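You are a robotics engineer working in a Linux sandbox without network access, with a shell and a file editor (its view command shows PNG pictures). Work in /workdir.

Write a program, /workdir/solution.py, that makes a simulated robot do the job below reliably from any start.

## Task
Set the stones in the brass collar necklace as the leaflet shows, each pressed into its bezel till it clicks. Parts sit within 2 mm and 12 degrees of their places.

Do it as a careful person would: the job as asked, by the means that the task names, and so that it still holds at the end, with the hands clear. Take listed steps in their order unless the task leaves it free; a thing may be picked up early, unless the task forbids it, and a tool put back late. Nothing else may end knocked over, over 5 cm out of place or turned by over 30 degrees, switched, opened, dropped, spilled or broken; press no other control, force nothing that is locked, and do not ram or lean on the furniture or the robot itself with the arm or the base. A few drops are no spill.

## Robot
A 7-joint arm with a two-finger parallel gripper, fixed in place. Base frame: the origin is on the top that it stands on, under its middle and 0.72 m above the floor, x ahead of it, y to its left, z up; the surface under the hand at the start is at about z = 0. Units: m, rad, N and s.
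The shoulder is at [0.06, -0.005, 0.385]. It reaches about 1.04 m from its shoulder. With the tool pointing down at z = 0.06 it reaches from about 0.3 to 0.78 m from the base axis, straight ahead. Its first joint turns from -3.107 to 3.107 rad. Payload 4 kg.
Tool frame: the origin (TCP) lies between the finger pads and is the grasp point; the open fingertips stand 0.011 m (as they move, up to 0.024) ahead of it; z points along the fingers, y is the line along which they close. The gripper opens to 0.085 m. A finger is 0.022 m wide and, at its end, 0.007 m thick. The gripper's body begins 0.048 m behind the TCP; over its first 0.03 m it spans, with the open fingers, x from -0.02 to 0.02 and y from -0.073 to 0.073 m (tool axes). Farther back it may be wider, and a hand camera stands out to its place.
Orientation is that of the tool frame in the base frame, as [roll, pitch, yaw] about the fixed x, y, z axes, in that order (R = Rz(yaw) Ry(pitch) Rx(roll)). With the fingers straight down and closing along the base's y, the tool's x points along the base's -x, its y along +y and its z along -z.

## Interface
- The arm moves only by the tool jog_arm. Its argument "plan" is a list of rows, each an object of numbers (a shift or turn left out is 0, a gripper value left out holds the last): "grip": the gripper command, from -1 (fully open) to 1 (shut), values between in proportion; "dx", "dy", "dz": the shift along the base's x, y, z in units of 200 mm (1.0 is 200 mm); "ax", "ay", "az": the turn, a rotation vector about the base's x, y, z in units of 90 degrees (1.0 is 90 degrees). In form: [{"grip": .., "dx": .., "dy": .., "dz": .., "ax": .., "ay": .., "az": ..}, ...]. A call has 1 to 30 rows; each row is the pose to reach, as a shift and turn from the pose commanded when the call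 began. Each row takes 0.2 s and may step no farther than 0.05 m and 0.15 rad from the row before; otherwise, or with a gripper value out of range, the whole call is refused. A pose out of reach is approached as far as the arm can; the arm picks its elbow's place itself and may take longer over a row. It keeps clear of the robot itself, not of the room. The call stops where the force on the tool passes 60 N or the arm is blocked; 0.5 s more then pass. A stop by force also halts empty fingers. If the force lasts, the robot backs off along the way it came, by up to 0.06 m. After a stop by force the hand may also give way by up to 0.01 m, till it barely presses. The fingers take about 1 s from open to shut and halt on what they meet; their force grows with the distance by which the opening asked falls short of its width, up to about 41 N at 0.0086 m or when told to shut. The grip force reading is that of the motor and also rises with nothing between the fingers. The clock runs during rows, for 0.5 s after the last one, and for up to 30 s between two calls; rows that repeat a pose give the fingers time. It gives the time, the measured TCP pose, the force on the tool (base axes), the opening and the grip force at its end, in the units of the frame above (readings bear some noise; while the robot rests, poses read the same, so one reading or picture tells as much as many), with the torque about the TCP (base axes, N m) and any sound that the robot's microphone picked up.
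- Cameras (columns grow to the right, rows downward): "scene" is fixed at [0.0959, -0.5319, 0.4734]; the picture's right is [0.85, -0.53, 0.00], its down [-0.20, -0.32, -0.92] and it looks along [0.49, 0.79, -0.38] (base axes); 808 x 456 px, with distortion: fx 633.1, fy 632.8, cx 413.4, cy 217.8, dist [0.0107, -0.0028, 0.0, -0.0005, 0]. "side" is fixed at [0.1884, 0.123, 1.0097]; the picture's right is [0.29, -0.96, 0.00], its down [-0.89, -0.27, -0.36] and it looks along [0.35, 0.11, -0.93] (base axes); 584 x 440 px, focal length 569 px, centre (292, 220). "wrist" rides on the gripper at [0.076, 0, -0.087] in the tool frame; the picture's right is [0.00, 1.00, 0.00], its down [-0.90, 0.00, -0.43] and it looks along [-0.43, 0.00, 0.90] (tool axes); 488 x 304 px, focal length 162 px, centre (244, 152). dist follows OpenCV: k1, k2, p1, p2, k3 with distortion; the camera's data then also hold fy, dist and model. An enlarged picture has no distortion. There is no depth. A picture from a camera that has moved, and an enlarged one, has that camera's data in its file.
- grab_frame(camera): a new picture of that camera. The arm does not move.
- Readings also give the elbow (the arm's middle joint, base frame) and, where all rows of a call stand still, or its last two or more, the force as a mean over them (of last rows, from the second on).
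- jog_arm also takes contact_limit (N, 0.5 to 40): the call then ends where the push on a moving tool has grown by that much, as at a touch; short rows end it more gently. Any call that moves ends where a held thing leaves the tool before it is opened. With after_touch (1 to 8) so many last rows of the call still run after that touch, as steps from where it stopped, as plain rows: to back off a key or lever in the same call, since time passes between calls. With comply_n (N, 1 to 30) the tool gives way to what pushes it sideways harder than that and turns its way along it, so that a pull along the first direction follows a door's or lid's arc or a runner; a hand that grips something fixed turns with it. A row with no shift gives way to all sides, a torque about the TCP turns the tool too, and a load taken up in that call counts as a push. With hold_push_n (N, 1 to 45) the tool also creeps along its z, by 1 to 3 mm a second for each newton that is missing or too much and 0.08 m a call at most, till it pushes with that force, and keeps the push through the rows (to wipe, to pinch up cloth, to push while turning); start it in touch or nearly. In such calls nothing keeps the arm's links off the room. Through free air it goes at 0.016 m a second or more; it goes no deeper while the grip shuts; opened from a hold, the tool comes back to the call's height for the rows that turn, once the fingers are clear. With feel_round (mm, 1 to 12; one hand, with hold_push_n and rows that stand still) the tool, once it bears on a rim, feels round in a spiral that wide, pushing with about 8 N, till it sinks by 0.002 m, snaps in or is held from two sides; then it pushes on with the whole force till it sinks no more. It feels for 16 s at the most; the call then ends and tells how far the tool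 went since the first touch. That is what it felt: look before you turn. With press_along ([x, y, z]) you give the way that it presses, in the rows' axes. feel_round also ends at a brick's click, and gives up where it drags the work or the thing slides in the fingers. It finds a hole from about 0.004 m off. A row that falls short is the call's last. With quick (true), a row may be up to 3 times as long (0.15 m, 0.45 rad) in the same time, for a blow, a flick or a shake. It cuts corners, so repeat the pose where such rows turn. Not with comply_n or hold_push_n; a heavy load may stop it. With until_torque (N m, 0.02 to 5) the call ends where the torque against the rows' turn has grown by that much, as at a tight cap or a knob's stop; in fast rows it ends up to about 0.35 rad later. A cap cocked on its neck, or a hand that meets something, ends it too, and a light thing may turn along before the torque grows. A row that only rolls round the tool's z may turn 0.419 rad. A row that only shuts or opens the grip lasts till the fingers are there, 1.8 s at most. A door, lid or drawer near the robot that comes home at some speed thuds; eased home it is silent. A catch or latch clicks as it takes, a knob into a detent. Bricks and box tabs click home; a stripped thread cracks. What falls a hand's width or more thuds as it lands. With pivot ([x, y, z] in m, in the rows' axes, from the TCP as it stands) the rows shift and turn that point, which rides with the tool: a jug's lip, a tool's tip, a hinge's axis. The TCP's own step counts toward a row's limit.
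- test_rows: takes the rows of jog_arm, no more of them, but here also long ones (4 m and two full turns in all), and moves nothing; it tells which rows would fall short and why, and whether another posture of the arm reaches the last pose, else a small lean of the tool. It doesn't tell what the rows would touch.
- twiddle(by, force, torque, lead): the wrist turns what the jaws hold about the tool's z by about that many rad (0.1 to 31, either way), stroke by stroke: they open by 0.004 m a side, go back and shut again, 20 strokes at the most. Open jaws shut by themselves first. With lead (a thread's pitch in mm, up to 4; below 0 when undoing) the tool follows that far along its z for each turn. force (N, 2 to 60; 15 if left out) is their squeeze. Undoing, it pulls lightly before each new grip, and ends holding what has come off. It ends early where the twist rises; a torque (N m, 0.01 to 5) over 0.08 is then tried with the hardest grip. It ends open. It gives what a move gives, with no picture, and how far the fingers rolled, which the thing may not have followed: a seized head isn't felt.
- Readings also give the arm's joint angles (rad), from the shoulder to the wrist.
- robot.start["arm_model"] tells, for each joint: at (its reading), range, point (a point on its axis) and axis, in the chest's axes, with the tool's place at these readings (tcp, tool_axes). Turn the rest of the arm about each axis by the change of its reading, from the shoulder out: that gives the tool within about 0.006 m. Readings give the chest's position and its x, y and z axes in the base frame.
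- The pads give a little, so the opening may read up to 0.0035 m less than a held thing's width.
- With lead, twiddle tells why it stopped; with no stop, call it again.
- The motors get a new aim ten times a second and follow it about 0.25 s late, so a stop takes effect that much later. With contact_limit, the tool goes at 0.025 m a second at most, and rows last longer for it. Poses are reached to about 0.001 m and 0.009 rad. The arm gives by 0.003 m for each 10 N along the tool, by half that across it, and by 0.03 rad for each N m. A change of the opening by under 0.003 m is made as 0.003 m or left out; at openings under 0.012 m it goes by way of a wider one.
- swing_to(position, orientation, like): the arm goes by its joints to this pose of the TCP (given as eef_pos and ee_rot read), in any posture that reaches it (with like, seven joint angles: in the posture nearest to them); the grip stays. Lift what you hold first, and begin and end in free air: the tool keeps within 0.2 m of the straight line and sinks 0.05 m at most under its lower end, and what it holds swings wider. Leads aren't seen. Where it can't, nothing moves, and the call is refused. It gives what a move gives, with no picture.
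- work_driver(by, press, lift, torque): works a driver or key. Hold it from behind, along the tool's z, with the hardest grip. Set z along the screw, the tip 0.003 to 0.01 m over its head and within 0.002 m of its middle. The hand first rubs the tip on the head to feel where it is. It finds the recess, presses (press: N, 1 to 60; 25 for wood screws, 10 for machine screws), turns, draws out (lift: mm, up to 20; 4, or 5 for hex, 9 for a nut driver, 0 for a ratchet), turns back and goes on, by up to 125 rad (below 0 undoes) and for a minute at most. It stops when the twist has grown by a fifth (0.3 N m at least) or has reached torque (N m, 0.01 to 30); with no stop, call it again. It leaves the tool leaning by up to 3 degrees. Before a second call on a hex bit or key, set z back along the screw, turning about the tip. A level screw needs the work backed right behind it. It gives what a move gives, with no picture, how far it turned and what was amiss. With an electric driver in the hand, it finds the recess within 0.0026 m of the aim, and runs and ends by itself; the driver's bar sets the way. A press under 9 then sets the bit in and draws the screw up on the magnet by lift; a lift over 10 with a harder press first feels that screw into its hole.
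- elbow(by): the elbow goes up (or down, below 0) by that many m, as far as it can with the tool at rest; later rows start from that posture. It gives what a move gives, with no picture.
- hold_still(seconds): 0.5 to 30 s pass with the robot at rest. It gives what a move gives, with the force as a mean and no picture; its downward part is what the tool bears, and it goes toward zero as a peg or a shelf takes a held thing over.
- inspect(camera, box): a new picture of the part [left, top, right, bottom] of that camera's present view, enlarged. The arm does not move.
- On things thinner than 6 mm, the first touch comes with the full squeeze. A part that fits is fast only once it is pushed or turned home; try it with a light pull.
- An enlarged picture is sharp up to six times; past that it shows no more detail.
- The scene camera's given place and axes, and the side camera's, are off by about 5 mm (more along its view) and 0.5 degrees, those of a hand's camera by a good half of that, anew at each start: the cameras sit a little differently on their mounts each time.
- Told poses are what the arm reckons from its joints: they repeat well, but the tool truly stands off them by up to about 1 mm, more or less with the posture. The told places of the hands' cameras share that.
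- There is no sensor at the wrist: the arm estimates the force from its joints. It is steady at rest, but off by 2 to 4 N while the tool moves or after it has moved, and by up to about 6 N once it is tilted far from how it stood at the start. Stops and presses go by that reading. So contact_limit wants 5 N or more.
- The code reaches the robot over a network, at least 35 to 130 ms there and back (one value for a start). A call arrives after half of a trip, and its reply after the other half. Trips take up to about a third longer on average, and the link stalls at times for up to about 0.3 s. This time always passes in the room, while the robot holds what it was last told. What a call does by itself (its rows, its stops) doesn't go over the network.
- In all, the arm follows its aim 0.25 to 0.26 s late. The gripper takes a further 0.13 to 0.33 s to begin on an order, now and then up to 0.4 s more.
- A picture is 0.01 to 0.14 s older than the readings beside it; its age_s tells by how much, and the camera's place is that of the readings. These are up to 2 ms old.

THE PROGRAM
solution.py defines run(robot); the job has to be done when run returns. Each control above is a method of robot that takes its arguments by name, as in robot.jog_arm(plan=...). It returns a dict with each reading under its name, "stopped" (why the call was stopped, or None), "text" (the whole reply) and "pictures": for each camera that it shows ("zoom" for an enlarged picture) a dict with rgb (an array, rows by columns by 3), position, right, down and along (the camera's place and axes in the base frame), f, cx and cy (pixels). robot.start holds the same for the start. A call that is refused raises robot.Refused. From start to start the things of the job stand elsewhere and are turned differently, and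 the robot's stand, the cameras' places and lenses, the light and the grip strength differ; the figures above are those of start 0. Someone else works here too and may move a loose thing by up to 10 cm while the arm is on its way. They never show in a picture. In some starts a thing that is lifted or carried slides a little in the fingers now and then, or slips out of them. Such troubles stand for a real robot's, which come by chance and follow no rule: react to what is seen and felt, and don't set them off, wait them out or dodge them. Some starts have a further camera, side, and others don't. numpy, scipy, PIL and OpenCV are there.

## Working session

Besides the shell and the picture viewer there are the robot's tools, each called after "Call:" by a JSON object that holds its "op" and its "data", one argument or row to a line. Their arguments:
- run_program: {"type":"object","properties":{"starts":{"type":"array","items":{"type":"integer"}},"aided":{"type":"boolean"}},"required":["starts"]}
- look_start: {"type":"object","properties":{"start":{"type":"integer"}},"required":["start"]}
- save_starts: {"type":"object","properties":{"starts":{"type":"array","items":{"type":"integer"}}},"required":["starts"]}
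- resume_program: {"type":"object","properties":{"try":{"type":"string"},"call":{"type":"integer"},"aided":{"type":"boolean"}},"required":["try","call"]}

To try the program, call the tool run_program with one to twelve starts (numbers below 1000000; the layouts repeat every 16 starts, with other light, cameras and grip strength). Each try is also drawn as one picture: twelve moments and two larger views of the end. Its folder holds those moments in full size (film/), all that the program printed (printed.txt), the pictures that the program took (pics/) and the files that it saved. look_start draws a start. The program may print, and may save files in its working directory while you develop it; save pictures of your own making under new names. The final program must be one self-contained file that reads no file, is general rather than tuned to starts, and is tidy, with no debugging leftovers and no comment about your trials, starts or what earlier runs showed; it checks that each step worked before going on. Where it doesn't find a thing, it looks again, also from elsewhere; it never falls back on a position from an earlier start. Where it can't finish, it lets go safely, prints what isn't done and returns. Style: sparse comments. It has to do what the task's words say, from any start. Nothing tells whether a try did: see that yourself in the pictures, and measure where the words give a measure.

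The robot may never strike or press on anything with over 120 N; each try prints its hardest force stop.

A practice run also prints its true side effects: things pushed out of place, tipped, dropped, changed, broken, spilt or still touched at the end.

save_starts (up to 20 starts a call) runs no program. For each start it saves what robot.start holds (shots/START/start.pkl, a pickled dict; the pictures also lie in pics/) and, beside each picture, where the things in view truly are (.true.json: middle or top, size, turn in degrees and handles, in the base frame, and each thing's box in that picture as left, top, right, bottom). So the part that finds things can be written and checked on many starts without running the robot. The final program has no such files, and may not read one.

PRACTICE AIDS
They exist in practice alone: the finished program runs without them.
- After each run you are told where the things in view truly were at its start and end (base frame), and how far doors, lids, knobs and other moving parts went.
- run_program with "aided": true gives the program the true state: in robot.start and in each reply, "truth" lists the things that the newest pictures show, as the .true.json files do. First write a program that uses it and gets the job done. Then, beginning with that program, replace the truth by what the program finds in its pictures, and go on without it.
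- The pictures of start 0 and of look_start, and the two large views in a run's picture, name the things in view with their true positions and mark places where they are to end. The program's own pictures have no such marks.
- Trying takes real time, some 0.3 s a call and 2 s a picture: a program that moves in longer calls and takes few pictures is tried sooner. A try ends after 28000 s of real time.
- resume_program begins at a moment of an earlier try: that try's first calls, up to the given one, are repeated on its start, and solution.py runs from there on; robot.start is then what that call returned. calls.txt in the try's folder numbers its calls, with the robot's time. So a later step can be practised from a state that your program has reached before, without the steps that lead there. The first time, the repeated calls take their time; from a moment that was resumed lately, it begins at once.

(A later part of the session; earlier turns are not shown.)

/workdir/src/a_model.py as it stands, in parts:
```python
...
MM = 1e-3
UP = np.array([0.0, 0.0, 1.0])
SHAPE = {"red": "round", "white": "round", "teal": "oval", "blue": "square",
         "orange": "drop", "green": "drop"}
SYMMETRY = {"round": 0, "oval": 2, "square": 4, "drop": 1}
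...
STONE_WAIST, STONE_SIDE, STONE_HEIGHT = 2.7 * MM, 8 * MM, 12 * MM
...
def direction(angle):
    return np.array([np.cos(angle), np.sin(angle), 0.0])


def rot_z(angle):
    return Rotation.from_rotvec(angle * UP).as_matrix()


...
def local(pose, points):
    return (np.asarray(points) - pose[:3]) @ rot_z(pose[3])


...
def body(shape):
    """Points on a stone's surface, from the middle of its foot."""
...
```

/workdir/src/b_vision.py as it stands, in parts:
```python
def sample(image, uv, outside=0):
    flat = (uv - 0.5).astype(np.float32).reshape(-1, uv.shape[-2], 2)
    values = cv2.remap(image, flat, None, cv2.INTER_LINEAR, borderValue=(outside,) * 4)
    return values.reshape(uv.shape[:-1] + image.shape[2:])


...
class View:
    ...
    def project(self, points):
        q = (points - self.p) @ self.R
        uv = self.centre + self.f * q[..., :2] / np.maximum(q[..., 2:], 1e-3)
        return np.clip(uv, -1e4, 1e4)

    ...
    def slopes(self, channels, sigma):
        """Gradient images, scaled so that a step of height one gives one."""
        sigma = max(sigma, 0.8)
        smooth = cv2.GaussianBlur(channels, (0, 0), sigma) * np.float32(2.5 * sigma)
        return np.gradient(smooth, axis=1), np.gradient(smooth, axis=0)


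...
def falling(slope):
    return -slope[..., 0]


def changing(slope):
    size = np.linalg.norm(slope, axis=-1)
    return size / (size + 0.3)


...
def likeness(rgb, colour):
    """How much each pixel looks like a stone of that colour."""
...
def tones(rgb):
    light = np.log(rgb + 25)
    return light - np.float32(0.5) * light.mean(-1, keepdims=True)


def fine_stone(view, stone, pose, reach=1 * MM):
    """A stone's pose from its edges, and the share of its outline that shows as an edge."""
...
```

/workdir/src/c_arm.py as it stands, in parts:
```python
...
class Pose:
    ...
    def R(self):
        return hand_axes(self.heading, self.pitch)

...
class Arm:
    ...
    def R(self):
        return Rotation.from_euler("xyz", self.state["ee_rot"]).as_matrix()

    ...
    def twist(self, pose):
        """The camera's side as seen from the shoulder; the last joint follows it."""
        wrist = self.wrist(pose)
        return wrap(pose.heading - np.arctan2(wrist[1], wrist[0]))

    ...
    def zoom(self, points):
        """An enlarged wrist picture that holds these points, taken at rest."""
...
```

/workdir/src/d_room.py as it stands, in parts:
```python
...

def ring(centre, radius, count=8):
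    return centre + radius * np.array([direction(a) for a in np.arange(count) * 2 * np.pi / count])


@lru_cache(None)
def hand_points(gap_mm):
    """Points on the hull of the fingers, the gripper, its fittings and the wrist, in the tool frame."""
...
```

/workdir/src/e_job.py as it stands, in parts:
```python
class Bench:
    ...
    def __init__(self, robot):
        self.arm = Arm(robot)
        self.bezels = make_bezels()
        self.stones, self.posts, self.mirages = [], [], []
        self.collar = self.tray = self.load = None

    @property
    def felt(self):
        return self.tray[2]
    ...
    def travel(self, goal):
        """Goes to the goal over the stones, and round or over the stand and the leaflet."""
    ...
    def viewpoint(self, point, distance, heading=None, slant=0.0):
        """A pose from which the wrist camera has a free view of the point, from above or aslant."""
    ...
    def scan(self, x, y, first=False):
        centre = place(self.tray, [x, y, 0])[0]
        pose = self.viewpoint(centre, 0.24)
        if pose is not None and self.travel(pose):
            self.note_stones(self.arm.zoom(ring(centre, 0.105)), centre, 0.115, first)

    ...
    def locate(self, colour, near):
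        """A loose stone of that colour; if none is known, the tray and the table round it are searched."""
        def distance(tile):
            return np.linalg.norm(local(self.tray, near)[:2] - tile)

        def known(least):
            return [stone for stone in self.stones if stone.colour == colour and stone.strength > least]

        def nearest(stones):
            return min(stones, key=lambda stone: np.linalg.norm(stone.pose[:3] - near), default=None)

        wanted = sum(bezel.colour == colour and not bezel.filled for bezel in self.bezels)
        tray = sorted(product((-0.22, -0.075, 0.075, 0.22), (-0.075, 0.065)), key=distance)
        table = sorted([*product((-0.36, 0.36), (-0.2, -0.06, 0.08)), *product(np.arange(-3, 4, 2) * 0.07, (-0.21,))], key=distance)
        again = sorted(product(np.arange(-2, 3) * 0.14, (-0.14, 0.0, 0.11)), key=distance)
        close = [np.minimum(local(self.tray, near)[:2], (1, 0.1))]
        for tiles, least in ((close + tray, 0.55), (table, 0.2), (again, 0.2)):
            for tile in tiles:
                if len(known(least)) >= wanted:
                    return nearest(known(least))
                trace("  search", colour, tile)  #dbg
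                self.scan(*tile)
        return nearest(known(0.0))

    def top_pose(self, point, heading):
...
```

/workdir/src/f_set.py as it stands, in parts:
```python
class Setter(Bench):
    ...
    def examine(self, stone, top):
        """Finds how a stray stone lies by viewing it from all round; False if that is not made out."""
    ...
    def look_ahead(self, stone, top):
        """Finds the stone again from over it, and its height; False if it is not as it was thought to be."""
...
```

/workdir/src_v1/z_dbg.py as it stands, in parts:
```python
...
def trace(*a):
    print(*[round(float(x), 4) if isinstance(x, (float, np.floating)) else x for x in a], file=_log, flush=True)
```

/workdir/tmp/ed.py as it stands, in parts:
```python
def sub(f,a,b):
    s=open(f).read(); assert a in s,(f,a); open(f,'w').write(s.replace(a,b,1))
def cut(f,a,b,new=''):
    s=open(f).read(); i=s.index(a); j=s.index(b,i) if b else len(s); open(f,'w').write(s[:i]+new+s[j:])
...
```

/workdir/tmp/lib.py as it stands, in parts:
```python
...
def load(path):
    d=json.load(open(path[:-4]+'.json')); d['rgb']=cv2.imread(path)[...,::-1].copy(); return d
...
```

```bash
cd /workdir; cat src/f_set.py src/g_run.py src/z_dbg.py
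```

```text
class Setter(Bench):
    """Picks the stones up and presses them into their bezels."""

    # Planning

    def set_options(self, bezel, yaw):
        """(cost, heading) for setting a stone held at that yaw from the hand's heading."""
        seat = bezel.pose(self.collar)
        count = SYMMETRY[bezel.shape] or 24
        opening = stone_width(bezel.shape, yaw) + 5 * MM
        obstacles = self.obstacles(bezel)
        obstacles = obstacles[np.linalg.norm(obstacles - seat[:3], axis=1) < 0.06]
        options = []
        for heading in seat[3] - yaw + np.arange(count) * 2 * np.pi / count:
            pose = Pose(seat[:3] + UP * (SEAT + BITE + TIP), heading)
            if self.allowed(pose) and self.allowed(self.top_pose(seat[:3], heading)):
                room = finger_clearance(pose, opening, obstacles) if len(obstacles) else 1.0
                options.append((np.log1p(max(0, 4 - room / MM) ** 2 / 8) + max(0, abs(self.arm.twist(pose)) - 2), pose))
        return options

    def turning(self, start, goal):
        return abs(self.arm.twist(goal) - self.arm.twist(start))

    def square_grasps(self, stone, bezel):
        """(cost, grasp) for taking a stone straight to its bezel."""
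        for yaw in grip_yaws(stone.shape):
            grasp = square_grasp(stone, stone.pose[3] - yaw)
            onward = [(0, grasp.pose)] if stone.shape == "round" else self.set_options(bezel, yaw)
            if onward and self.allowed(self.top_pose(stone.pose[:3], grasp.pose.heading)):
                yield min(cost + 0.2 * self.turning(grasp.pose, goal) for cost, goal in onward), grasp

    def free_grasps(self, stone):
        """(cost, grasp) for taking a stone to where it can be stood up and taken squarely."""
        axis = stone.axis
        floor = self.ground(stone.middle, fingers=True)
        start = np.arctan2(axis[1], axis[0]) if abs(axis[2]) < 0.95 else stone.pose[3]
        for heading in start + np.arange(24) * np.pi / 12:
            _, width, skew = pad_contacts(stone, heading)
            slope = abs(axis @ direction(heading + np.pi / 2))
            for pitch in (0, 0.15, -0.15, 0.3, -0.3, 0.45, -0.45, 0.6, -0.6, 0.75, -0.75, 0.95) if slope < 0.55 else ():
                end_pitch, tilt = righting(stone, heading, pitch)
                grasp, poor = free_grasp(stone, heading, pitch, end_pitch, floor)
                # A stone that is left on its side stands best on its broad side, so it is held by its ends.
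                unsteady = (0.03 - width if tilt == np.pi / 2 else width - 0.013) * 0.6 / MM
                yield 6 + 6 * tilt + 8 * skew + 12 * slope + 2 * abs(pitch) + poor + unsteady, grasp

    def plan_grasp(self, stone, bezel):
        obstacles = self.obstacles(stone)
        obstacles = obstacles[np.argsort(np.linalg.norm(obstacles - stone.middle, axis=1))[:1500]]
        options = list(self.free_grasps(stone))
        if stone.upright and not self.on_plate(stone.middle):
            options += self.square_grasps(stone, bezel)
        least, best = np.inf, None
        for cost, grasp in sorted(options, key=lambda option: option[0]):
            if cost > least:
                break
            pose = grasp.pose
            if self.allowed(pose, grasp.opening) and self.allowed(pose.backed_to(self.cruise), grasp.opening):
                cost += 0.2 * self.turning(self.arm.pose, pose) + max(0, abs(self.arm.twist(pose)) - 2)
                cost += 0.4 * max(0, 15 - room_clearance(pose, self.tray, grasp.opening) / MM)
                for spare in (10, 5):
                    room = finger_clearance(pose, grasp.width + spare * MM, obstacles)
                    total = cost + 3 * max(0, 3 - room / MM) + 0.1 * (10 - spare)
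                    if total < least:
                        least, best = total, replace(grasp, opening=grasp.width + spare * MM)
        return best

    # Picking

    def look_down(self, stone, bezel):
        """Views the stone from above; gives it as found there and the camera's place, or None."""
        arm = self.arm
        for _ in range(3):
            grasp = self.plan_grasp(stone, bezel) if stone.upright else None
            point = stone.pose[:3]
            heading = grasp.pose.heading if grasp else arm.pose.heading
            pose = self.top_pose(point, heading)
            if not (self.allowed(pose) and grasp):
                pose = self.viewpoint(point, 0.16, heading)
            arm.set_opening(grasp.opening if grasp else 0.03, now=False)
            if pose is None or not self.travel(pose):
                trace("  no top view")  #dbg
                return None
            view = arm.zoom(ring(stone.middle, 0.04))
            self.note_stones(view, point, 0.05)
            found = [other for other in self.stones if other.colour == stone.colour
                     and np.linalg.norm((other.pose - stone.pose)[:2]) < 0.04]
            if not found:
                trace("  gone from the top view")  #dbg
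                return None
            seen = min(found, key=lambda other: np.linalg.norm(other.pose[:3] - point))
            seen.pose, edges = fine_stone(view, seen, seen.pose)
            if seen.shape == "round":
                seen.pose[3] = stone.pose[3]
            seen.upright &= edges > 0.7
            stone = seen
            trace("  top", local(self.tray, stone.pose[:3]) * 1e3, round(np.degrees(wrap(stone.pose[3] - self.tray[3])), 1), "edges", edges, stone.upright)  #dbg
            again = grasp and stone.upright and self.plan_grasp(stone, bezel)
            if np.linalg.norm(stone.pose[:3] - point) < 0.008 and not (again and abs(wrap(again.pose.heading - heading)) > 0.3):
                break
        return stone, view

    def examine(self, stone, top):
        """Finds how a stray stone lies by viewing it from all round; False if that is not made out."""
        bearing = np.arctan2(*(stone.middle - self.arm.shoulder)[1::-1])
        views = [top]
        for turn in (-1.9, 0, 1.9) if self.arm.twist(self.arm.pose) < 0 else (1.9, 0, -1.9):
            pose = self.viewpoint(stone.middle, 0.16, bearing + turn, slant=1.0)
            if pose is not None and self.travel(pose):
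                views.append(self.arm.zoom(ring(stone.middle, 0.026)))
        self.seen = views  #dbg
        return True

    def look_ahead(self, stone, top):
        """Finds the stone again from over it, and its height; False if it is not as it was thought to be."""
        view = self.arm.zoom(ring(stone.middle, 0.024))
        slopes = view.slopes(likeness(view.rgb, stone.colour), view.scale(stone.middle) * 0.8 * MM)
        points = silhouette(view, stone.leaned(), stone.pose)
        pose, response = fit_outline(view, slopes, falling, stone.pose, points, (5 * MM, 5 * MM, 0, 0, 0), 13)
        if response.mean() < (0.1 if stone.colour == "white" else 0.25):
            trace("  gone from the slant view", response.mean())  #dbg
            return False
        pose, edges = fine_stone(view, stone, pose)
        lift = stone.middle - stone.pose[:3]
        point, miss = triangulate((top.p, stone.middle), (view.p, pose[:3] + lift), stone.middle[2], 3 * MM)
        shift = point - stone.middle
        trace("  slant", shift * 1e3, "z", (point[2] - 0.006 - self.felt) * 1e3, "miss", miss * 1e3, "yaw", np.degrees(pose[3] - stone.pose[3]), "edges", edges, "con", response.mean())  #dbg
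        if miss > 2.5 * MM or abs(shift[2]) > (1.7 if stone.upright else 3) * MM or edges < 0.5:
            stone.upright = False
            return False
        stone.pose = stone.pose + np.r_[shift * (1, 1, 0.5), 0]
        return True

    def held_pose(self):
        arm = self.arm
        return np.r_[arm.p + arm.R @ self.load.foot, arm.pose.heading + self.load.yaw]

    def holding(self):
        if self.load and self.arm.width < 8 * MM:
            trace("  LOST", self.arm.width, local(self.tray, self.arm.p) * 1e3, self.arm.state["stopped"])  #dbg
            self.load = None
        return self.load is not None

    def see_held(self, view):
        """How far the held stone is seen from where it was thought to be, in the tool frame, and its turn."""
        expected = self.held_pose()
        pose, edges = fine_stone(view, Stone(self.load.colour, expected), expected, 2 * MM)
        return (pose - expected)[:3] @ self.arm.R, pose[3] - expected[3], edges

    def pick(self, stone, bezel):
        arm = self.arm
        sighting = self.look_down(stone, bezel)
        if sighting is None:
            self.forget(stone)
            return False
        stone, top = sighting
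        grasp = (stone.upright or self.examine(stone, top)) and self.plan_grasp(stone, bezel)
        if not grasp:
            trace("  no grasp")  #dbg
            return False
        arm.set_opening(grasp.opening, now=False)
        before = stone.pose
        if not self.travel(grasp.pose.backed_to(max(grasp.pose.p[2] + 0.016, self.cruise - 0.008))):
            return False
        if not self.look_ahead(stone, top):
            return False
        grasp.pose = grasp.pose.shifted((stone.pose - before)[:3])
        return self.take(stone, grasp)

    def take(self, stone, grasp):
        arm = self.arm
        trace("  grasp", "twist", round(np.degrees(arm.twist(grasp.pose))), "pitch", grasp.pose.pitch, grasp.end_pitch, "opening", grasp.opening, "direct", grasp.direct, "foot", grasp.foot * 1e3)  #dbg
        arm.move(grasp.pose.backed_to(arm.p[2]))
        arm.move(grasp.pose, stride=0.005, contact_limit=10)
        arm.rest()
        if np.linalg.norm(arm.p - grasp.pose.p) > 2.5 * MM:
            trace("  descent stopped", (arm.p - grasp.pose.p) * 1e3, arm.state["force"])  #dbg
            stone.upright = False
            arm.move(grasp.pose.backed_to(self.cruise), stride=0.015)
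            return False
        arm.set_opening(0.0)
        foot = (grasp.pose.p + grasp.pose.R @ grasp.foot - arm.p) @ arm.R * [1, 0, 1]
        trace("  closed", arm.width * 1e3, "of", grasp.width * 1e3, "foot", foot * 1e3, "F", arm.state["grasp_force"])  #dbg
        self.stones.remove(stone)
        fits = abs(arm.width - grasp.width) < 1.5 * MM
        self.load = Load(stone.colour, foot, wrap(stone.pose[3] - arm.pose.heading), grasp.end_pitch,
                         stone.upright and fits, grasp.direct and fits)
        arm.move(grasp.pose.backed_to(self.cruise), stride=0.015)
        if self.holding() and self.load.true:
            shift, turn, edges = self.see_held(arm.zoom(ring(self.held_pose()[:3] + UP * 0.006, 0.02)))
            trace("  held", shift * 1e3, round(np.degrees(turn), 1), "edges", edges)  #dbg
            self.load.true = np.linalg.norm(shift) < 1.2 * MM and abs(turn) < 0.15 and edges > 0.5
            self.load.foot += shift / 2
        return self.holding()

    def forget(self, stone, for_good=False):
        self.stones = [other for other in self.stones if other is not stone]
        if for_good:
            self.mirages.append((stone.colour, stone.pose[:3]))

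    # Putting down

    def pose_for(self, foot, heading):
        """The pose that has the held stone's foot at that point."""
        return Pose(foot - hand_axes(heading, self.load.pitch) @ self.load.foot, heading, self.load.pitch)

    def let_go(self, spare):
        arm = self.arm
        arm.set_opening(arm.width + spare)
        self.load = None
        arm.move(arm.pose.backed_to(arm.p[2] + 0.018), stride=0.01)

    def put_down(self, bezel):
        """Stands the held stone on the felt, turned so that it can be taken squarely."""
        arm, load = self.arm, self.load
        obstacles = self.obstacles()
        options = []
        for x, y in ((0, 0.035), (0.025, 0.06), (-0.025, 0.06), (0.14, 0.06), (-0.14, 0.06), (0.125, 0.015), (-0.125, 0.015)):
            spot = place(self.tray, [x, y, 0])[0]
            room = np.linalg.norm((obstacles - spot)[:, :2], axis=1).min()
            for turn in np.arange(24) * np.pi / 12:
                pose = self.pose_for(spot, self.collar[3] + turn - load.yaw)
                if self.allowed(pose) and self.allowed(pose.backed_to(self.cruise), margin=0.01):
                    unaligned = abs(np.sin(turn)) * (load.shape in ("oval", "drop"))
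                    cost = 200 * max(0, 0.03 - room) + 5 * abs(x) + unaligned + 0.2 * self.turning(arm.pose, pose)
                    options.append((cost, pose))
        if not options:
            raise GiveUp("there is no room to put a stone down")
        pose = min(options, key=lambda option: option[0])[1]
        if not self.travel(pose.backed_to(pose.p[2] + 0.012)) or not self.holding():
            return
        arm.move(pose.shifted(UP * 6 * MM))
        arm.move(pose.shifted(-UP * 5 * MM), stride=0.002, contact_limit=6)
        trace("  put down", (arm.p - pose.p) * 1e3, arm.state["force"], arm.state["stopped"])  #dbg
        if self.holding():
            stood = self.held_pose()
            stood[2] = self.felt
            self.stones.append(Stone(load.colour, stood, upright=load.upright))
            self.let_go(10 * MM)

    # Setting

    def sight_bezel(self, bezel, points, reach):
        view = self.arm.zoom(points)
        found = find_bezels(view, self.collar, [bezel], reach)
        if not found:
            return view, None
        return view, (view.p, view.on_level(found[bezel], self.collar[2] + BEZEL_FLOOR))

    def aim(self, bezel, heading):
        """The bezel's floor, seen from above and from the side, with a last look at the held stone."""
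        arm = self.arm
        floor = bezel.pose(self.collar)[:3] + UP * BEZEL_FLOOR
        if not self.travel(self.top_pose(floor, heading)) or not self.holding():
            return None
        view, top = self.sight_bezel(bezel, ring(floor, 0.023), 3 * MM)
        if top is None:
            trace("  bezel not seen from the top")  #dbg
            self.refind_collar()
            return None
        trace("  collar shift", (top[1] - floor) * 1e3)  #dbg
        self.collar = self.collar + np.r_[(top[1] - floor)[:2], 0, 0]
        floor = top[1]
        length = stone_width(bezel.shape, self.load.yaw + np.pi / 2)
        foot = floor - direction(heading) * (length - 3 * MM) + UP * 0.015
        if not arm.move(self.pose_for(foot, heading).at_height(self.cruise), self.pose_for(foot, heading)) or not self.holding():
            return None
        view, slant = self.sight_bezel(bezel, np.vstack([ring(floor, length / 2 + 0.004), ring(foot + UP * 0.008, length / 2 + 0.006)]), 2 * MM)
        if slant is None or not self.holding():
            trace("  bezel not seen aslant")  #dbg
            return None
        shift, turn, edges = self.see_held(view)
        point, miss = triangulate(top, slant, floor[2], 1 * MM)
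        trace("  aim", (point - floor) * 1e3, "miss", miss * 1e3, "held", shift * 1e3, round(np.degrees(turn), 1), "edges", edges)  #dbg
        if np.linalg.norm(shift) > 1 * MM or edges < 0.5:
            self.load.true = False
            return None
        return point if miss < 1 * MM else None

    def land(self, floor, heading):
        """Lowers the stone with a light push; True if it went in past the rim."""
        arm = self.arm
        felt = self.felt
        over = self.pose_for(np.r_[floor[:2], felt + RIM + 1.5 * MM], heading)
        arm.move(over.at_height(arm.p[2]))
        if not arm.settle(over, 0.45 * MM) or not self.holding():
            return False
        arm.aim_p = np.r_[arm.aim_p[:2], over.p[2]]
        base = arm.push
        for depth in (2.5, 2.0):
            arm.nudge(-UP * depth * MM, stride=0.001)
            foot = self.held_pose()[:3]
            trace("   land", (foot - np.r_[floor[:2], felt]) * 1e3, "F", np.array(arm.state["force"]) - [0, 0, base])  #dbg
        return self.held_pose()[2] - felt < RIM - 0.7 * MM

    def press(self, lowest, limit):
        """Pushes down bit by bit till the snap is heard, then takes the load off."""
        arm = self.arm
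        snaps = arm.snaps
        for _ in range(10):
            arm.nudge(-UP * 2 * MM, stride=0.001)
            trace("   press", (arm.p[2] - self.felt) * 1e3, arm.state["force"], arm.snaps)  #dbg
            if arm.snaps > snaps or arm.push > limit or arm.p[2] < lowest or arm.state["stopped"]:
                break
        depth = arm.p[2]
        arm.nudge(UP * max(0, depth - arm.aim_p[2] - 0.5 * MM), stride=0.003)
        return depth

    def press_from_top(self, bezel, heading):
        """Presses a stone that lies in its bezel home with the shut fingers."""
        arm = self.arm
        top = bezel.pose(self.collar)[:3] + UP * (SEAT + STONE_HEIGHT + TIP_SHUT)
        arm.set_opening(0.0)
        arm.move(Pose(top + UP * 7 * MM, heading))
        arm.move(Pose(top, heading), stride=0.001, contact_limit=6)
        trace("  top press from", (arm.p - top) * 1e3)  #dbg
        depth = self.press(top[2] - 3 * MM, 32) if arm.p[2] < top[2] + 2.6 * MM else np.inf
        arm.move(Pose(top + UP * 0.012, heading))
        return depth - top[2]

    def insert(self, bezel):
        arm = self.arm
        snaps = arm.snaps
        for attempt in range(5):
            options = self.set_options(bezel, self.load.yaw)
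            if not options or not self.load.true:
                return
            heading = min(options, key=lambda option: option[0] + 0.2 * self.turning(arm.pose, option[1]))[1].heading
            floor = self.aim(bezel, heading)
            if floor is not None and self.land(floor, heading):
                break
            if not self.holding():
                return
            arm.move(arm.pose.at_height(max(arm.p[2], self.cruise)), stride=0.01)
        else:
            return
        if arm.snaps == snaps:
            self.press(self.felt + RIM + TIP - 0.3 * MM, 27)
        stone = Stone(bezel.colour, self.held_pose())
        self.let_go(5 * MM)
        sunk = arm.snaps > snaps or self.press_from_top(bezel, heading) < -1.2 * MM
        bezel.done = arm.snaps > snaps
        bezel.filled = sunk or bezel.done
        if not bezel.filled:
            self.stones.append(stone)

    def fill(self, bezel):
        arm = self.arm
        near = None
        for attempt in range(4):
            if not self.holding():
                stone = self.locate(bezel.colour, bezel.pose(self.collar)[:3] if near is None else near)
                if stone is None:
                    return
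                trace(round(arm.state["clock"]), "PICK", bezel.colour, bezel.at[:2] * 1e3, "attempt", attempt)  #dbg
                near = stone.pose[:3]
                if not self.pick(stone, bezel):
                    continue
            if self.load.true:
                self.insert(bezel)
            if self.holding():
                self.put_down(bezel)
            if bezel.filled:
                trace("  DONE" if bezel.done else "  FILLED WITHOUT SNAP")  #dbg
                return
            near = arm.p

    def refind_collar(self):
        if not self.sight_collar(0.13):
            raise GiveUp("the collar was lost from sight")


def run(robot):
    job = Setter(robot)
    try:
        job.find_collar()
        job.touch_felt()
        job.calibrate()
        job.survey()
        for step in range(len(LEAFLET)):
            for bezel in job.bezels:
                if bezel.step == step:
                    job.fill(bezel)
    except GiveUp as trouble:
        print("Gave up:", trouble)
    job.arm.move(job.arm.pose.at_height(0.2))
    print("done", sum(bezel.done for bezel in job.bezels))


import pickle, time
np.set_printoptions(precision=2, suppress=True, linewidth=200)
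_log = open("log.txt", "w")
def trace(*a):
    print(*[round(float(x), 4) if isinstance(x, (float, np.floating)) else x for x in a], file=_log, flush=True)
```

```bash
cd /workdir; cat tmp/lean.py tmp/lean2.py tmp/ed.py tmp/lib.py src/x5.py tmp/digest.py tmp/pics.py
```

```text
exec(open('/workdir/tmp/lib.py').read())
DATA=[]
for r in sorted(glob.glob('/workdir/runs/*/views.pkl')): DATA+=pickle.load(open(r,'rb'))

def trace_outline(view, colour, middle, count=60):
    """The outline round a stone's middle: the smoothest loop along the strongest edges."""
    scale = view.scale(middle)
    radii = np.arange(3.5, 17, 0.15) * MM * scale
    spokes = ring(np.zeros(3), 1, count)[:, None, :2]
    uv = view.project(middle) + radii[:, None] * spokes
    def along(image, sigma):
        return sum(sample(slope, uv).reshape(uv.shape[:2] + (-1,)) * spokes[..., [k]] for k, slope in enumerate(view.slopes(image, sigma * scale)))
    gain = changing(along(tones(view.rgb), 0.2 * MM)) + 0.7 * np.clip(falling(along(likeness(view.rgb, colour), 0.4 * MM)), -1, 0.6)
    if colour != "white":
        gain += 0.03 * np.cumsum(sample(likeness(view.rgb, colour), uv) - 0.4, 1)
    bend = 0.012 * np.subtract.outer(np.arange(len(radii)), np.arange(len(radii))) ** 2 / 2
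    total, origins = np.zeros(len(radii)), []
    for row in np.tile(gain, (3, 1)):
        origins.append((total - bend).argmax(1))
        total = (total - bend).max(1) + row
    loop = [total.argmax()]
    for origin in origins[:0:-1]:
        loop.append(origin[loop[-1]])
    return uv[np.arange(count), loop[::-1][count:2 * count]]

if __name__=='__main__':
    ims=[]
    for colour,pics,mount,pose,axes,t,felt in DATA:
        row=[]
        for pic in pics:
            v=View(pic,mount); m=pose[:3]+UP*0.006
            uv=trace_outline(v,colour,m)
            k=200/(v.scale(m)*0.036); im=canvas(v,k); dots(im,uv,k,(0,0,255) if colour not in('red','orange') else (0,255,0),1)
            c=(v.project(m)*k).astype(int); im=cv2.copyMakeBorder(im,100,100,100,100,0)[c[1]:c[1]+200,c[0]:c[0]+200]
            cv2.putText(im,str(t['tilt']),(3,14),0,0.5,(0,255,255)); row.append(im)
        row+=[np.zeros_like(im)]*(4-len(row)); ims.append(np.hstack(row))
    if len(ims)%2: ims.append(np.zeros_like(ims[0]))
    cv2.imwrite('/workdir/tmp/g.png',np.vstack([np.hstack(ims[i:i+2]) for i in range(0,len(ims),2)]))
exec(open('/workdir/tmp/lean.py').read().split("if __name__")[0])
import time
def tangent_planes(view, uv, middle, count=36):
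    """Planes through the camera that touch the outline: outward normals, and distances from the middle."""
    sides = ring(np.zeros(3), 1, count)[:, :2]
    reach = ((uv - view.centre) / view.f @ sides.T).max(0)
    normals = np.c_[sides, -reach] @ view.R.T
    normals /= np.linalg.norm(normals, axis=1)[:, None]
    return normals, normals @ (view.p - middle)

def fit_lean(views, colour, middle, ground, points=None):
    shape=SHAPE[colour]
    points = (body(shape) if points is None else points) - UP * STONE_HEIGHT / 2
    planes = [tangent_planes(view, trace_outline(view, colour, middle), middle) for view in views]
    normals, reach = (np.concatenate(part) for part in zip(*planes))
    normals, reach = np.vstack([normals, -UP]), np.r_[reach, middle[2] - ground]
    weight = np.r_[np.ones(len(reach) - 1), 10]
    def misfit(turns):
        gaps = reach - (normals.astype(np.float32) @ (turns.as_matrix() @ points.T).astype(np.float32)).max(-1)
        trust = weight + 0 * gaps
        for _ in range(5):
            weighted = normals.T * trust[:, None]
            shifts = np.linalg.solve(weighted @ normals, weighted @ gaps[..., None])[..., 0]
            errors = (gaps - shifts @ normals.T) / (0.35 * MM)
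            trust = weight / (1 + errors ** 2)
        return np.log1p(errors ** 2) @ weight / weight.sum(), shifts
    spins = np.arange(0, 360 / SYMMETRY[shape], 30) if SYMMETRY[shape] else [0]
    results = []
    for tilt in range(0, 181, 30):
        turns = Rotation.from_euler("ZYZ", [(a, tilt, s) for a in range(0, 360, 30) for s in spins], degrees=True)
        best = turns[misfit(turns)[0].argmin()]
        for step in (0.2, 0.15, 0.1, 0.05, 0.025):
            turns = Rotation.from_rotvec(np.array(list(product((-1, 0, 1), repeat=3))) * step) * best
            costs, shifts = misfit(turns)
            best = turns[costs.argmin()]
        results.append((costs.min(), best.as_matrix(), middle + shifts[costs.argmin()]))
    return results
if __name__=='__main__':
  for colour,pics,mount,pose,axes,t,felt in DATA:
    t0=time.time()
    views=[View(p,mount) for p in pics]
    res=fit_lean(views,colour,pose[:3]+UP*0.006,felt-0.0005)
    c,R,m=min(res,key=lambda r:r[0])
    print(colour,'true',t['tilt'],'fit',round(np.degrees(np.arccos(np.clip(R[2,2],-1,1)))),'z',round((m[2]-felt)*1e3,1),[(round(np.degrees(np.arccos(np.clip(R[2,2],-1,1)))),round(c,2)) for c,R,m in res],round(time.time()-t0,1))
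def sub(f,a,b):
    s=open(f).read(); assert a in s,(f,a); open(f,'w').write(s.replace(a,b,1))
def cut(f,a,b,new=''):
    s=open(f).read(); i=s.index(a); j=s.index(b,i) if b else len(s); open(f,'w').write(s[:i]+new+s[j:])
M='/workdir/src/a_model.py'; V='/workdir/src/b_vision.py'; A='/workdir/src/c_arm.py'; D='/workdir/src/d_room.py'; J='/workdir/src/e_job.py'; F='/workdir/src/f_set.py'; G='/workdir/src/g_run.py'; Z='/workdir/src/z_dbg.py'
import sys, json, glob, pickle, os
sys.path.insert(0,'/workdir/tmp')
import re
src=''.join(open(f).read() for f in sorted(glob.glob('/workdir/src/[a-f]_*.py')))
exec(src)
np.set_printoptions(precision=2, suppress=True, linewidth=200)
def trace(*a): print(*a)
from grid import grid
def load(path):
    d=json.load(open(path[:-4]+'.json')); d['rgb']=cv2.imread(path)[...,::-1].copy(); return d
def canvas(view,k=2):
    return cv2.resize(np.ascontiguousarray(view.rgb[...,::-1].astype(np.uint8)),None,fx=k,fy=k,interpolation=cv2.INTER_CUBIC)
def dots(im,uv,k=2,col=(0,255,0),r=1):
    for u in np.atleast_2d(uv): cv2.circle(im,tuple(int(round(x*k*16-8)) for x in u),int(r*16),col,-1,cv2.LINE_AA,4)


def run(robot):
    job = Setter(robot); arm = job.arm
    job.find_collar(); job.touch_felt(); job.calibrate(); job.survey()
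    data = []
    def truth(stone):
        T = robot.grab_frame(camera="wrist")["truth"]
        T = T["things"] if isinstance(T, dict) else T
        T = [t for t in T if t["name"].startswith(stone.colour)]
        return min(T, key=lambda t: np.linalg.norm(np.array(t["centre"])[:2] - stone.pose[:2]))
    def turn(stone, top, heading, p0, p1):
        grasp, depth = free_grasp(stone, heading, p0, p1, job.ground(stone.middle, fingers=True))
        if stone.upright:
            grasp, depth = free_grasp(stone, heading, p0, 0.2, job.ground(stone.middle, fingers=True))
            grasp.end_pitch = p1; grasp.foot = np.array([-0.011, 0, TIP])
        trace("TURN", stone.colour, "axis", stone.axis, "heading", np.degrees(heading), p0, p1, "poor", depth, "allowed", job.allowed(grasp.pose))
        arm.set_opening(grasp.opening, now=False)
        before = stone.pose
        job.travel(grasp.pose.backed_to(job.cruise - 0.008))
        job.look_ahead(stone, top)
        grasp.pose = grasp.pose.shifted((stone.pose - before)[:3])
        axes = grasp.pose.R.T @ rot_z(stone.pose[3]) @ stone.lean
        if not job.take(stone, grasp): return None
        job.load.upright = False
        job.put_down(None)
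        new = job.stones[-1]
        axes = arm.R @ axes
        new, top = job.look_down(new, None)
        t = truth(new)
        trace("  released at", np.degrees(np.arccos(axes[2, 2])), "TRUE", {k: t[k] for k in ("centre", "yaw", "tilt", "foot_top_z")})
        job.examine(new, top)
        data.append((new.colour, [v.picture for v in job.seen], arm.mount, new.pose.copy(), axes, t, job.felt))
        pickle.dump(data, open("views.pkl", "wb"))
        a = axes[:, 2]; side = np.cross(UP, a); side /= np.linalg.norm(side) + 1e-9
        new.lean = Rotation.from_rotvec(side * (np.radians(t["tilt"]) - np.arccos(a[2]))).as_matrix() @ axes
        new.pose[3] = 0
        pose, _ = fit_outline(top, top.slopes(likeness(top.rgb, new.colour), top.scale(new.middle) * 0.8 * MM), falling, new.pose, silhouette(top, new.leaned(), new.pose), (5 * MM, 5 * MM, 0, 0, 0), 13)
        new.pose[:2] = pose[:2]
        return new, top, t["tilt"], arm.pose.heading
    def ok(stone, h, p): return job.allowed(Pose(stone.pose[:3] + UP * 0.026, h, p))
    for colour in ("teal", "orange", "blue", "red", "white"):
        bezel = next(b for b in job.bezels if b.colour == colour)
        stone = min((s for s in job.stones if s.colour == colour and s.upright), key=lambda s: abs(np.linalg.norm(s.pose[:2]) - 0.48))
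        stone, top = job.look_down(stone, bezel)
        hs = [stone.pose[3] + k * np.pi + (np.pi / 2 if colour == "blue" else 0) for k in (0, 1)]
        r = turn(stone, top, next((h for h in hs if ok(stone, h, -0.6)), hs[0]), -0.6, 0.97)
        for target in (180, 90, 110, 0, 0):
            if r is None: break
            stone, top, tilt, _ = r
            if abs(tilt - target) < 20 or (target == 110 and tilt < 150): continue
            a = stone.axis
            base = np.arctan2(a[1], a[0]) if abs(a[2]) < 0.97 else np.arctan2(*stone.lean[1::-1, 1]) + np.pi / 2
            opts = []
            for h in (base, base + np.pi):
                t = np.arctan2(a @ direction(h), a[2])
                for goal in (np.radians(target), -np.radians(target)):
                    d = wrap(t - goal)
                    p0 = np.clip(0.11 - d / 2, *PITCH_RANGE); p1 = np.clip(p0 + d, *PITCH_RANGE)
                    if ok(stone, h, p0) and job.allowed(Pose(stone.pose[:3] + UP * 0.026, h, p0).backed_to(job.cruise)): opts.append((abs(p0 + d - p1) + 0.01 * abs(arm.twist(Pose(stone.pose[:3], h))), h, p0, p1))
            if not opts: trace("no option"); break
            r = turn(stone, top, *min(opts)[1:])
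        if r is None: continue
        stone, top, tilt, _ = r
        # clear the spot
        if tilt < 10:
            stone.lean = np.eye(3); stone.upright = True
            job.stones = [s for s in job.stones if s.colour != colour or s is stone] 
            g = job.look_down(stone, bezel)
            if g and job.pick(g[0], bezel) and job.load.true:
                job.insert(bezel); trace("inserted", bezel.done)
import sys,re
# print only picks that were not clean
for d in sys.argv[1:]:
    L=[l.rstrip() for l in open(d+'/log.txt') if 'mean force' not in l]
    blocks=[[]]
    for l in L:
        if ' PICK ' in l: blocks.append([])
        blocks[-1].append(l)
    print('=====',d,len(blocks)-1,'picks')
    for l in blocks[0]:
        if re.search('FAIL|NO ROUTE|>|search',l): print(l[:200])
    for b in blocks[1:]:
        clean=any('DONE' in l for l in b) and not any(re.search('FAIL|NO ROUTE|>|search|top press|not seen',l) for l in b)
        if clean: print(b[0],'ok')
        else:
            s=[l for l in b if 'search' in l]
            for l in b:
                if 'search' in l or l.startswith(('   land','   settle','  route','  collar shift')) : continue
                print(re.sub(r'\s+',' ',l)[:130] if 'PICK' in l else '    '+re.sub(r'\s+',' ',l)[:130])
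            if s: print('    searches',len(s),s[0])
# pics.py run t0 t1 [cols width]: grid of the pictures taken between two clock times
import sys,glob,re,os,subprocess
d,t0,t1=sys.argv[1],float(sys.argv[2]),float(sys.argv[3])
calls=[l.split() for l in open(d+'/calls.txt') if re.search('inspect|grab',l)]
fs=sorted([f for f in glob.glob(d+'/pics/*.png') if not os.path.basename(f).startswith('000')],key=lambda f:int(os.path.basename(f).split('_')[0]))
sel=[(c,f) for c,f in zip(calls,fs) if t0<=float(c[1])<=t1]
print(len(calls),len(fs),[(c[0],c[1],os.path.basename(f)) for c,f in sel])
subprocess.run(['python3','/workdir/tmp/grid.py','/workdir/tmp/g.png',*(sys.argv[4:6] or ['3','520'])]+[f for c,f in sel])
```

View /workdir/start0/pics/000_side.png

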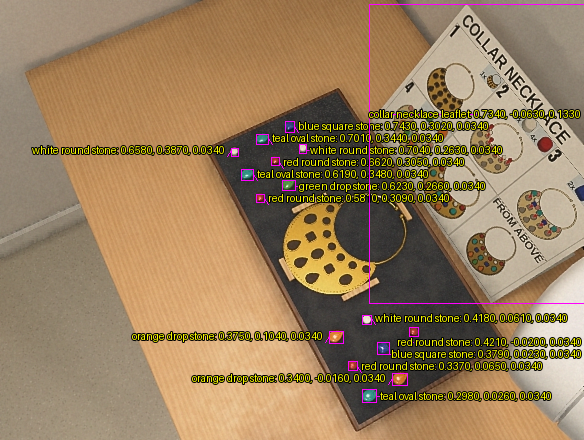

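```bash
cd /workdir; ls runs/016_start2 runs/016_start2/pics | head -30; head -c 2500 runs/016_start2/printed.txt; python3 tmp/digest.py runs/016_start2 | head -80; cat tmp/feas.py
```

```text
runs/016_start2:
calls.txt
film
film.png
log.txt
pics
printed.txt
solution.py

runs/016_start2/pics:
000_scene.json
000_scene.png
000_side.json
000_side.png
000_wrist.json
000_wrist.png
002_scene.json
002_scene.png
003_wrist.json
003_wrist.png
004_side.json
004_side.png
008_wrist.json
008_wrist.png
010_zoom.json
010_zoom.png
021_zoom.json
021_zoom.png
025_zoom.json
025_zoom.png
done 14
===== runs/016_start2 20 picks
60 PICK red [-66.2   4.2] attempt 0 ok
96 PICK white [-48.1 -13.9] attempt 0
     top [-199.99 17.22 3.8 ] 135.1 edges 1.0
     slant [ 0.03 0.02 -0.64] z 3.157 miss 0.045 yaw 0.0 edges 1.0 con 0.6062
     grasp twist -76 pitch 0.15 opening 0.024 direct False
     closed 14.0 of 13.9702 foot [-5.61 -0. 26.88] F 29.6 moved [0. 0. 0.]
     put down [-0.05 0.2 -0.72] [0.6, -0.9, 2.0] stopped in row 9: the force on the tool changed by as much as was asked; the commande
117 PICK white [-48.1 -13.9] attempt 1 ok
153 PICK red [-25.3 -25.5] attempt 0 ok
191 PICK white [  0.  -29.5] attempt 0 ok
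226 PICK red [ 25.3 -25.5] attempt 0
     top [199.78 17.7 3.8 ] 135.1 edges 1.0
     slant [ 0. 0.12 -0.05] z 3.7532 miss 0.118 yaw 0.0 edges 1.0 con 0.9507
     grasp twist -8 pitch 0.0 opening 0.024 direct True
     closed 14.0 of 13.9718 foot [-0. -0. 28.02] F 30.1 moved [0. 0. 0.]
     held [-0.44 -0.01 0. ] 0.0 edges 1.0
     TRAVEL FAILED stopped in row 7: the held thing left the tool; the commanded pose is now the measured one Pose(p=array([0.45, 0.17
     LOST 0.0 [ 97.72 -44.7 54. ] stopped in row 7: the held thing left the tool; the commanded pose is now the measured one
    searches 1   search red [ 0.1  -0.04]
246 PICK red [ 25.3 -25.5] attempt 1 ok
279 PICK white [ 48.1 -13.9] attempt 0
     top [-255.16 -102.6 3.8 ] 135.1 edges 1.0
     slant [-0.06 0.03 0.2 ] z 4.002 miss 0.0653 yaw 0.0 edges 1.0 con 0.6195
     grasp twist 24 pitch 0.15 opening 0.024 direct False
     closed 14.0 of 13.9714 foot [-5.57 0. 27.17] F 30.1 moved [ 0. 0. -0.1]
     put down [-0.2 -0.4 -0.2] [-0.5, 0.1, 2.9] stopped in row 9: the force on the tool changed by as much as was asked; the commanded
300 PICK white [ 48.1 -13.9] attempt 1 ok
332 PICK red [66.2  4.2] attempt 0 ok
369 PICK teal [-65.7 -38.1] attempt 0 ok
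404 PICK blue [-34.5 -53.9] attempt 0
     top [-255.06 17.31 3.8 ] 180.0 edges 1.0
     slant [ 0.06 -0.06 -0.02] z 3.7844 miss 0.0828 yaw 0.2139 edges 1.0 con 0.7991
     grasp twist 18 pitch 0.25 opening 0.026 direct False
     closed 16.0 of 16.0018 foot [-5.94 -0. 27.7 ] F 29.9 moved [0.1 0. 0.1]
     put down [ 0.28 0.57 -0.01] [0.2, -0.7, 1.7] stopped in row 9: the force on the tool changed by as much as was asked; the command
425 PICK blue [-34.5 -53.9] attempt 1 ok
463 PICK teal [ 0. -59.5] attempt 0
     top [-255.34 -42.59 3.8 ] 179.6 edges 1.0
    searches 34   search teal [-0.26 -0.04]
596 PICK teal [ 0. -59.5] attempt 1
     top [ 254.86 -102.39 3.8 ] -179.7 edges 1.0
     slant [0.12 0.11 0.58] z 4.3836 miss 0.1658 yaw -0.6875 edges 1.0 con 0.8782
     grasp twist 122 pitch 0.15 opening 0.028 direct False
     closed 17.9 of 17.9678 foot [-5.44 0. 27.4 ] F 29.9 moved [0. 0.1 0. ]
     put down [-0.27 -0.69 -0.11] [0.1, -0.8, 1.4] stopped in row 9: the force on the tool changed by as much as was asked; the comman
    searches 34   search teal [0.   0.03]
765 PICK teal [  0.  -59.5] attempt 2 ok
800 PICK blue [ 34.5 -53.9] attempt 0
     top [199.95 -42.32 3.8 ] 179.7 edges 1.0
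     slant [0.17 0.16 0.03] z 3.8259 miss 0.2385 yaw 1.0237 edges 1.0 con 0.6866
     grasp twist -62 pitch 0.0 opening 0.026 direct True
     closed 16.0 of 16.0039 foot [ 0.32 -0. 28.09] F 30.2 moved [-0.1 0. 0. ]
     held [ 0.09 -0.04 -0. ] -0.1 edges 1.0
     aim [ 0.11 0.05 -0.82] miss 0.1267 held [-0.55 -0. 0. ] -0.3 edges 1.0
     press 30.8 [-1.0, -0.9, 7.2] 10
     press 30.7 [-2.2, -1.6, 11.3] 10
     press 30.6 [-3.4, -2.3, 15.3] 10
     press 29.3 [-4.2, -2.2, 17.3] 11
     DONE
    searches 34   search teal [ 0.06 -0.04]
980 PICK orange [-35. -88.] attempt 0 ok
1019 PICK green [  0.  -92.2] attempt 0 ok
1051 PICK orange [ 35. -88.] attempt 0 ok
import time
exec(open('/workdir/tmp/lib.py').read())
class Fake:
    def __init__(s,start): s.start=start
def things(k):
    out={}
    for f in glob.glob(f'/workdir/shots/{k}/pics/*.true.json'):
        for t in json.load(open(f))['things']: out[(t['name'],tuple(t.get('centre',t.get('top',[0]))))]=t
    return list(out.values())
def world(k):
    job=Setter(Fake(pickle.load(open(f'/workdir/shots/{k}/start.pkl','rb'))))
    T=things(k); S=[t for t in T if t['name'].endswith('stone')]
    yaw=np.radians(np.median([t['yaw'] for t in S if 'round' in t['name']]))
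    g=[t for t in S if 'green' in t['name']][0]
    org=np.array(g['centre'])-rot_z(yaw)@[-0.145,-0.043,0]
    job.tray=job.collar=np.r_[org[:2],0.0242,yaw]
    job.stones=[Stone(t['name'].split()[0],np.r_[t['centre'][:2],0.028,np.radians(t['yaw'])],upright=True) for t in S]
    job.posts=[s.pose[:3] for s in job.stones]
    return job
if __name__=='__main__':
  for k in (2,3,5,6):
    job=world(k)
    print(k,job.tray[:2],round(np.degrees(job.tray[3])),len(job.stones),job.arm.shoulder,np.array(job.arm.span))
    for s in job.stones:
        b=[b for b in job.bezels if b.colour==s.colour][0]
        t=time.time(); g=job.plan_grasp(s,b); t=time.time()-t
        v=job.viewpoint(s.pose[:3],0.16,g.pose.heading if g else 0)
        if g is None or not g.direct or v is None: print('    ',s.colour,np.round(s.pose[:2]*1e3),'r',round(np.linalg.norm(s.pose[:2]-job.arm.shoulder[:2]),3),None if g is None else (round(np.degrees(job.arm.twist(g.pose))),g.pose.pitch,'yaw',round(np.degrees(wrap(s.pose[3]-g.pose.heading))),g.foot*1e3,round(room_clearance(g.pose,job.tray,g.opening)*1e3,1)),v and (round(v.pitch,2),round(v.p[2],3)),round(t,2))
```

```bash
cd /workdir/tmp; cat > p1.py <<'EOF'
from ed import *
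# ring -> model
cut(D,'def ring(','@lru_cache(None)\ndef hand_points')
sub(M,'def rot_z(angle):','''def ring(centre, radius, count=8):
    return centre + radius * np.array([direction(a) for a in np.arange(count) * 2 * np.pi / count])


def rot_z(angle):''')
open(V,'a').write('''

def trace_outline(view, colour, middle, count=60):
    """The outline round a stone's middle: the smoothest loop along the strongest edges."""
    scale = view.scale(middle)
    radii = np.arange(3.5, 17, 0.15) * MM * scale
    spokes = ring(np.zeros(3), 1, count)[:, None, :2]
    uv = view.project(middle) + radii[:, None] * spokes
    alike = likeness(view.rgb, colour)

    def outward(image, sigma):
        return sum(sample(slope, uv).reshape(uv.shape[:2] + (-1,)) * spokes[..., [k]]
                   for k, slope in enumerate(view.slopes(image, sigma * scale)))

    gain = changing(outward(tones(view.rgb), 0.2 * MM)) + 0.7 * np.clip(falling(outward(alike, 0.4 * MM)), -1, 0.6)
    if colour != "white":
        gain += 0.03 * np.cumsum(sample(alike, uv) - 0.4, 1)
    steps = np.arange(len(radii))
    bend = 0.006 * np.subtract.outer(steps, steps) ** 2
    # Three times round, of which the second is kept, so that the loop closes.
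    total, origins = np.zeros(len(radii)), []
    for row in np.tile(gain, (3, 1)):
        origins.append((total - bend).argmax(1))
        total = (total - bend).max(1) + row
    loop = [total.argmax()]
    for origin in origins[:0:-1]:
        loop.append(origin[loop[-1]])
    return uv[np.arange(count), loop[::-1][count:2 * count]]


def tangent_planes(view, uv, middle, count=36):
    """Planes through the camera that touch an outline: outward normals, and distances from the middle."""
    sides = ring(np.zeros(3), 1, count)[:, :2]
    reach = ((uv - view.centre) / view.f @ sides.T).max(0)
    normals = np.c_[sides, -reach] @ view.R.T
    normals /= np.linalg.norm(normals, axis=1)[:, None]
    return normals, normals @ (view.p - middle)


def fit_lean(views, colour, middle, ground):
    """The misfit, axes and middle of a stone that lies anyhow, from its outlines in several views."""
    shape = SHAPE[colour]
    points = (body(shape) - UP * STONE_HEIGHT / 2).T
    planes = [tangent_planes(view, trace_outline(view, colour, middle), middle) for view in views]
    normals, reach = (np.concatenate(part) for part in zip(*planes, ([-UP], [middle[2] - ground])))
    weight = np.r_[np.ones(len(reach) - 1), 10]

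    def best_of(turns):
        gaps = reach - (np.float32(normals) @ np.float32(turns.as_matrix() @ points)).max(-1)
        trust = np.broadcast_to(weight, gaps.shape)
        for _ in range(5):
            weighted = normals.T * trust[:, None]
            shifts = np.linalg.solve(weighted @ normals, weighted @ gaps[..., None])[..., 0]
            errors = (gaps - shifts @ normals.T) / (0.35 * MM)
            trust = weight / (1 + errors ** 2)
        costs = np.log1p(errors ** 2) @ weight / weight.sum()
        return costs.min(), turns[int(costs.argmin())], middle + shifts[costs.argmin()]

    spins = np.arange(0, 360 / SYMMETRY[shape], 30) if SYMMETRY[shape] else [0]
    around = np.array(list(product((-1, 0, 1), repeat=3)))
    fits = []
    for tilt in range(0, 181, 30):
        fit = best_of(Rotation.from_euler("ZYZ", list(product(range(0, 360, 30), [tilt], spins)), degrees=True))
        for step in (0.2, 0.15, 0.1, 0.05, 0.025):
            fit = best_of(Rotation.from_rotvec(around * step) * fit[1])
        fits.append(fit)
    trace("   leans", [(round(np.degrees(np.arccos(np.clip(f[1].as_matrix()[2, 2], -1, 1)))), round(f[0], 2)) for f in fits])  #dbg
    cost, turn, middle = min(fits, key=lambda fit: fit[0])
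    return cost, turn.as_matrix(), middle
''')
cut(F,'    def examine(','    def look_ahead(','''    def examine(self, stone, top):
        """Finds how a stray stone lies by viewing it from all round; False if that is not made out."""
        arm = self.arm
        bearing = np.arctan2(*(stone.middle - arm.shoulder)[1::-1])
        turns = np.array([-1.9, 0, 1.9]) + self.dice.uniform(-0.3, 0.3)
        views = [top]
        for turn in turns[::1 if arm.twist(arm.pose) < 0 else -1]:
            pose = self.viewpoint(stone.middle, 0.16, bearing + turn, slant=1.0)
            if pose is not None and self.travel(pose):
                views.append(arm.zoom(ring(stone.middle, 0.026)))
        if len(views) < 3:
            return False
        ground, middle = self.ground(stone.middle) - 0.5 * MM, stone.middle
        for _ in range(2):
            cost, axes, middle = fit_lean(views, stone.colour, middle, ground)
        yaw = np.arctan2(axes[1, 0] - axes[0, 1], axes[0, 0] + axes[1, 1])
        stone.upright = axes[2, 2] > np.cos(0.25)
        stone.lean = np.eye(3) if stone.upright else rot_z(-yaw) @ axes
        level = middle[2] + ((body(stone.shape) - UP * STONE_HEIGHT / 2) @ stone.lean[2]).min()
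        stone.pose, edges = fine_stone(top, stone, np.r_[middle[:2], max(level, ground + 0.5 * MM) if abs(level - ground) < 1.5 * MM else level, yaw])
        trace("  examined", len(views), "cost", cost, "tilt", np.degrees(np.arccos(axes[2, 2])), "level", (level - self.felt) * 1e3, "edges", edges, "at", local(self.tray, stone.pose[:3]) * 1e3)  #dbg
        return cost < 1.6

''')
sub(J,'''        self.collar = self.tray = self.load = None
''','''        self.collar = self.tray = self.load = None
        self.sought = set()
        self.dice = np.random.default_rng(0)
''')
sub(J,'''        wanted = sum(bezel.colour == colour and not bezel.filled for bezel in self.bezels)
        tray''','''        wanted = 1 if colour in self.sought else sum(bezel.colour == colour and not bezel.filled for bezel in self.bezels)
        tray''')
sub(J,'''                self.scan(*tile)
        return nearest''','''                self.scan(*tile)
        self.sought.add(colour)
        return nearest''')
EOF
python3 p1.py; python3 - <<'EOF'
import json
d=json.load(open('/workdir/shots/2/pics/000_scene.true.json'))
print(d.keys())
for t in d['things']: 
    if 'stone' not in t['name'] or 'green' in t['name']: print(t)
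EOF
tail -30 /workdir/runs/021_start4/log.txt
```

```text
dict_keys(['time_s', 'things'])
{'name': 'green drop stone', 'centre': [0.623, 0.337, 0.034], 'size': [0.018, 0.026, 0.012], 'yaw': -135.0, 'tilt': 0, 'foot_top_z': [0.028, 0.04], 'box': [298, 327, 315, 341]}
{'name': 'brass collar', 'centre': [0.551, 0.204, 0.027], 'size': [0.175, 0.234, 0.008], 'yaw': -135.0, 'tilt': 0, 'foot_top_z': [0.023, 0.031], 'box': [303, 266, 450, 331]}
  slant [ 0.31 -0.56 -1.61] z -1.6111 miss 0.6217 yaw -3.0252 edges 0.8393 con 0.4707
  grasp twist 16 pitch -0.6754 0.8954 opening 0.026 direct False foot [-7.86  0.   29.1 ]
  closed 16.0 of 16.0 foot [-7.52  0.   29.03] F 26.0
  put down [-0.5   0.02 -0.62] [-2.2, 0.8, 0.0] stopped in row 6: the force on the tool changed by as much as was asked; the commanded pose now lies on the row's line, as far along as the tool got
  top [26.43 59.37  0.  ] 150.2 edges 0.6071 False
  released at 90.0801 TRUE {'centre': [0.577, 0.074, 0.032], 'yaw': 62.0, 'tilt': 90, 'foot_top_z': [0.024, 0.04]}
  route 6 0.0886
no option
  top [200.13  17.34   3.8 ] 135.0 edges 1.0 True
TURN red axis [0. 0. 1.] heading 0.0 -0.6 0.97 poor 0.6838 allowed True
  slant [-0.    0.1  -0.11] z 3.6933 miss 0.0948 yaw 0.0 edges 1.0 con 0.7877
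  grasp twist 2 pitch -0.6 0.97 opening 0.024 direct False foot [-11.    0.   24.7]
  closed 14.0 of 13.97 foot [-11.06   0.    24.77] F 25.7
  put down [ 0.52  0.5  -0.42] [-2.3, 1.0, 0.6] stopped in row 6: the force on the tool changed by as much as was asked; the commanded pose now lies on the row's line, as far along as the tool got
  top [-146.36   61.11    0.  ] 150.1 edges 0.8214 False
  released at 90.1265 TRUE {'centre': [0.697, 0.193, 0.031], 'yaw': -78.0, 'tilt': 90, 'foot_top_z': [0.022, 0.041]}
  route 6 0.0875
  route 6 0.1006
no option
  top [145.28 -42.89   3.8 ] 135.0 edges 1.0 True
TURN white axis [0. 0. 1.] heading 0.0 -0.6 0.97 poor 0.6838 allowed True
  slant [ 0.    0.13 -0.06] z 3.7367 miss 0.1316 yaw 0.0 edges 0.8571 con 0.1806
  grasp twist -6 pitch -0.6 0.97 opening 0.024 direct False foot [-11.    0.   24.7]
  closed 14.0 of 13.97 foot [-10.75  -0.    23.76] F 26.3
  route 6 0.0787
  put down [ 0.06 -0.39  0.1 ] [-0.4, 0.1, 0.1] stopped in row 6: the force on the tool changed by as much as was asked; the commanded pose now lies on the row's line, as far along as the tool got
  top [135.78  65.04   0.  ] 105.3 edges 0.7321 False
  released at 89.9544 TRUE {'centre': [0.499, -0.008, 0.031], 'yaw': -118.0, 'tilt': 90, 'foot_top_z': [0.022, 0.04]}
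  route 6 0.0883
no option
```

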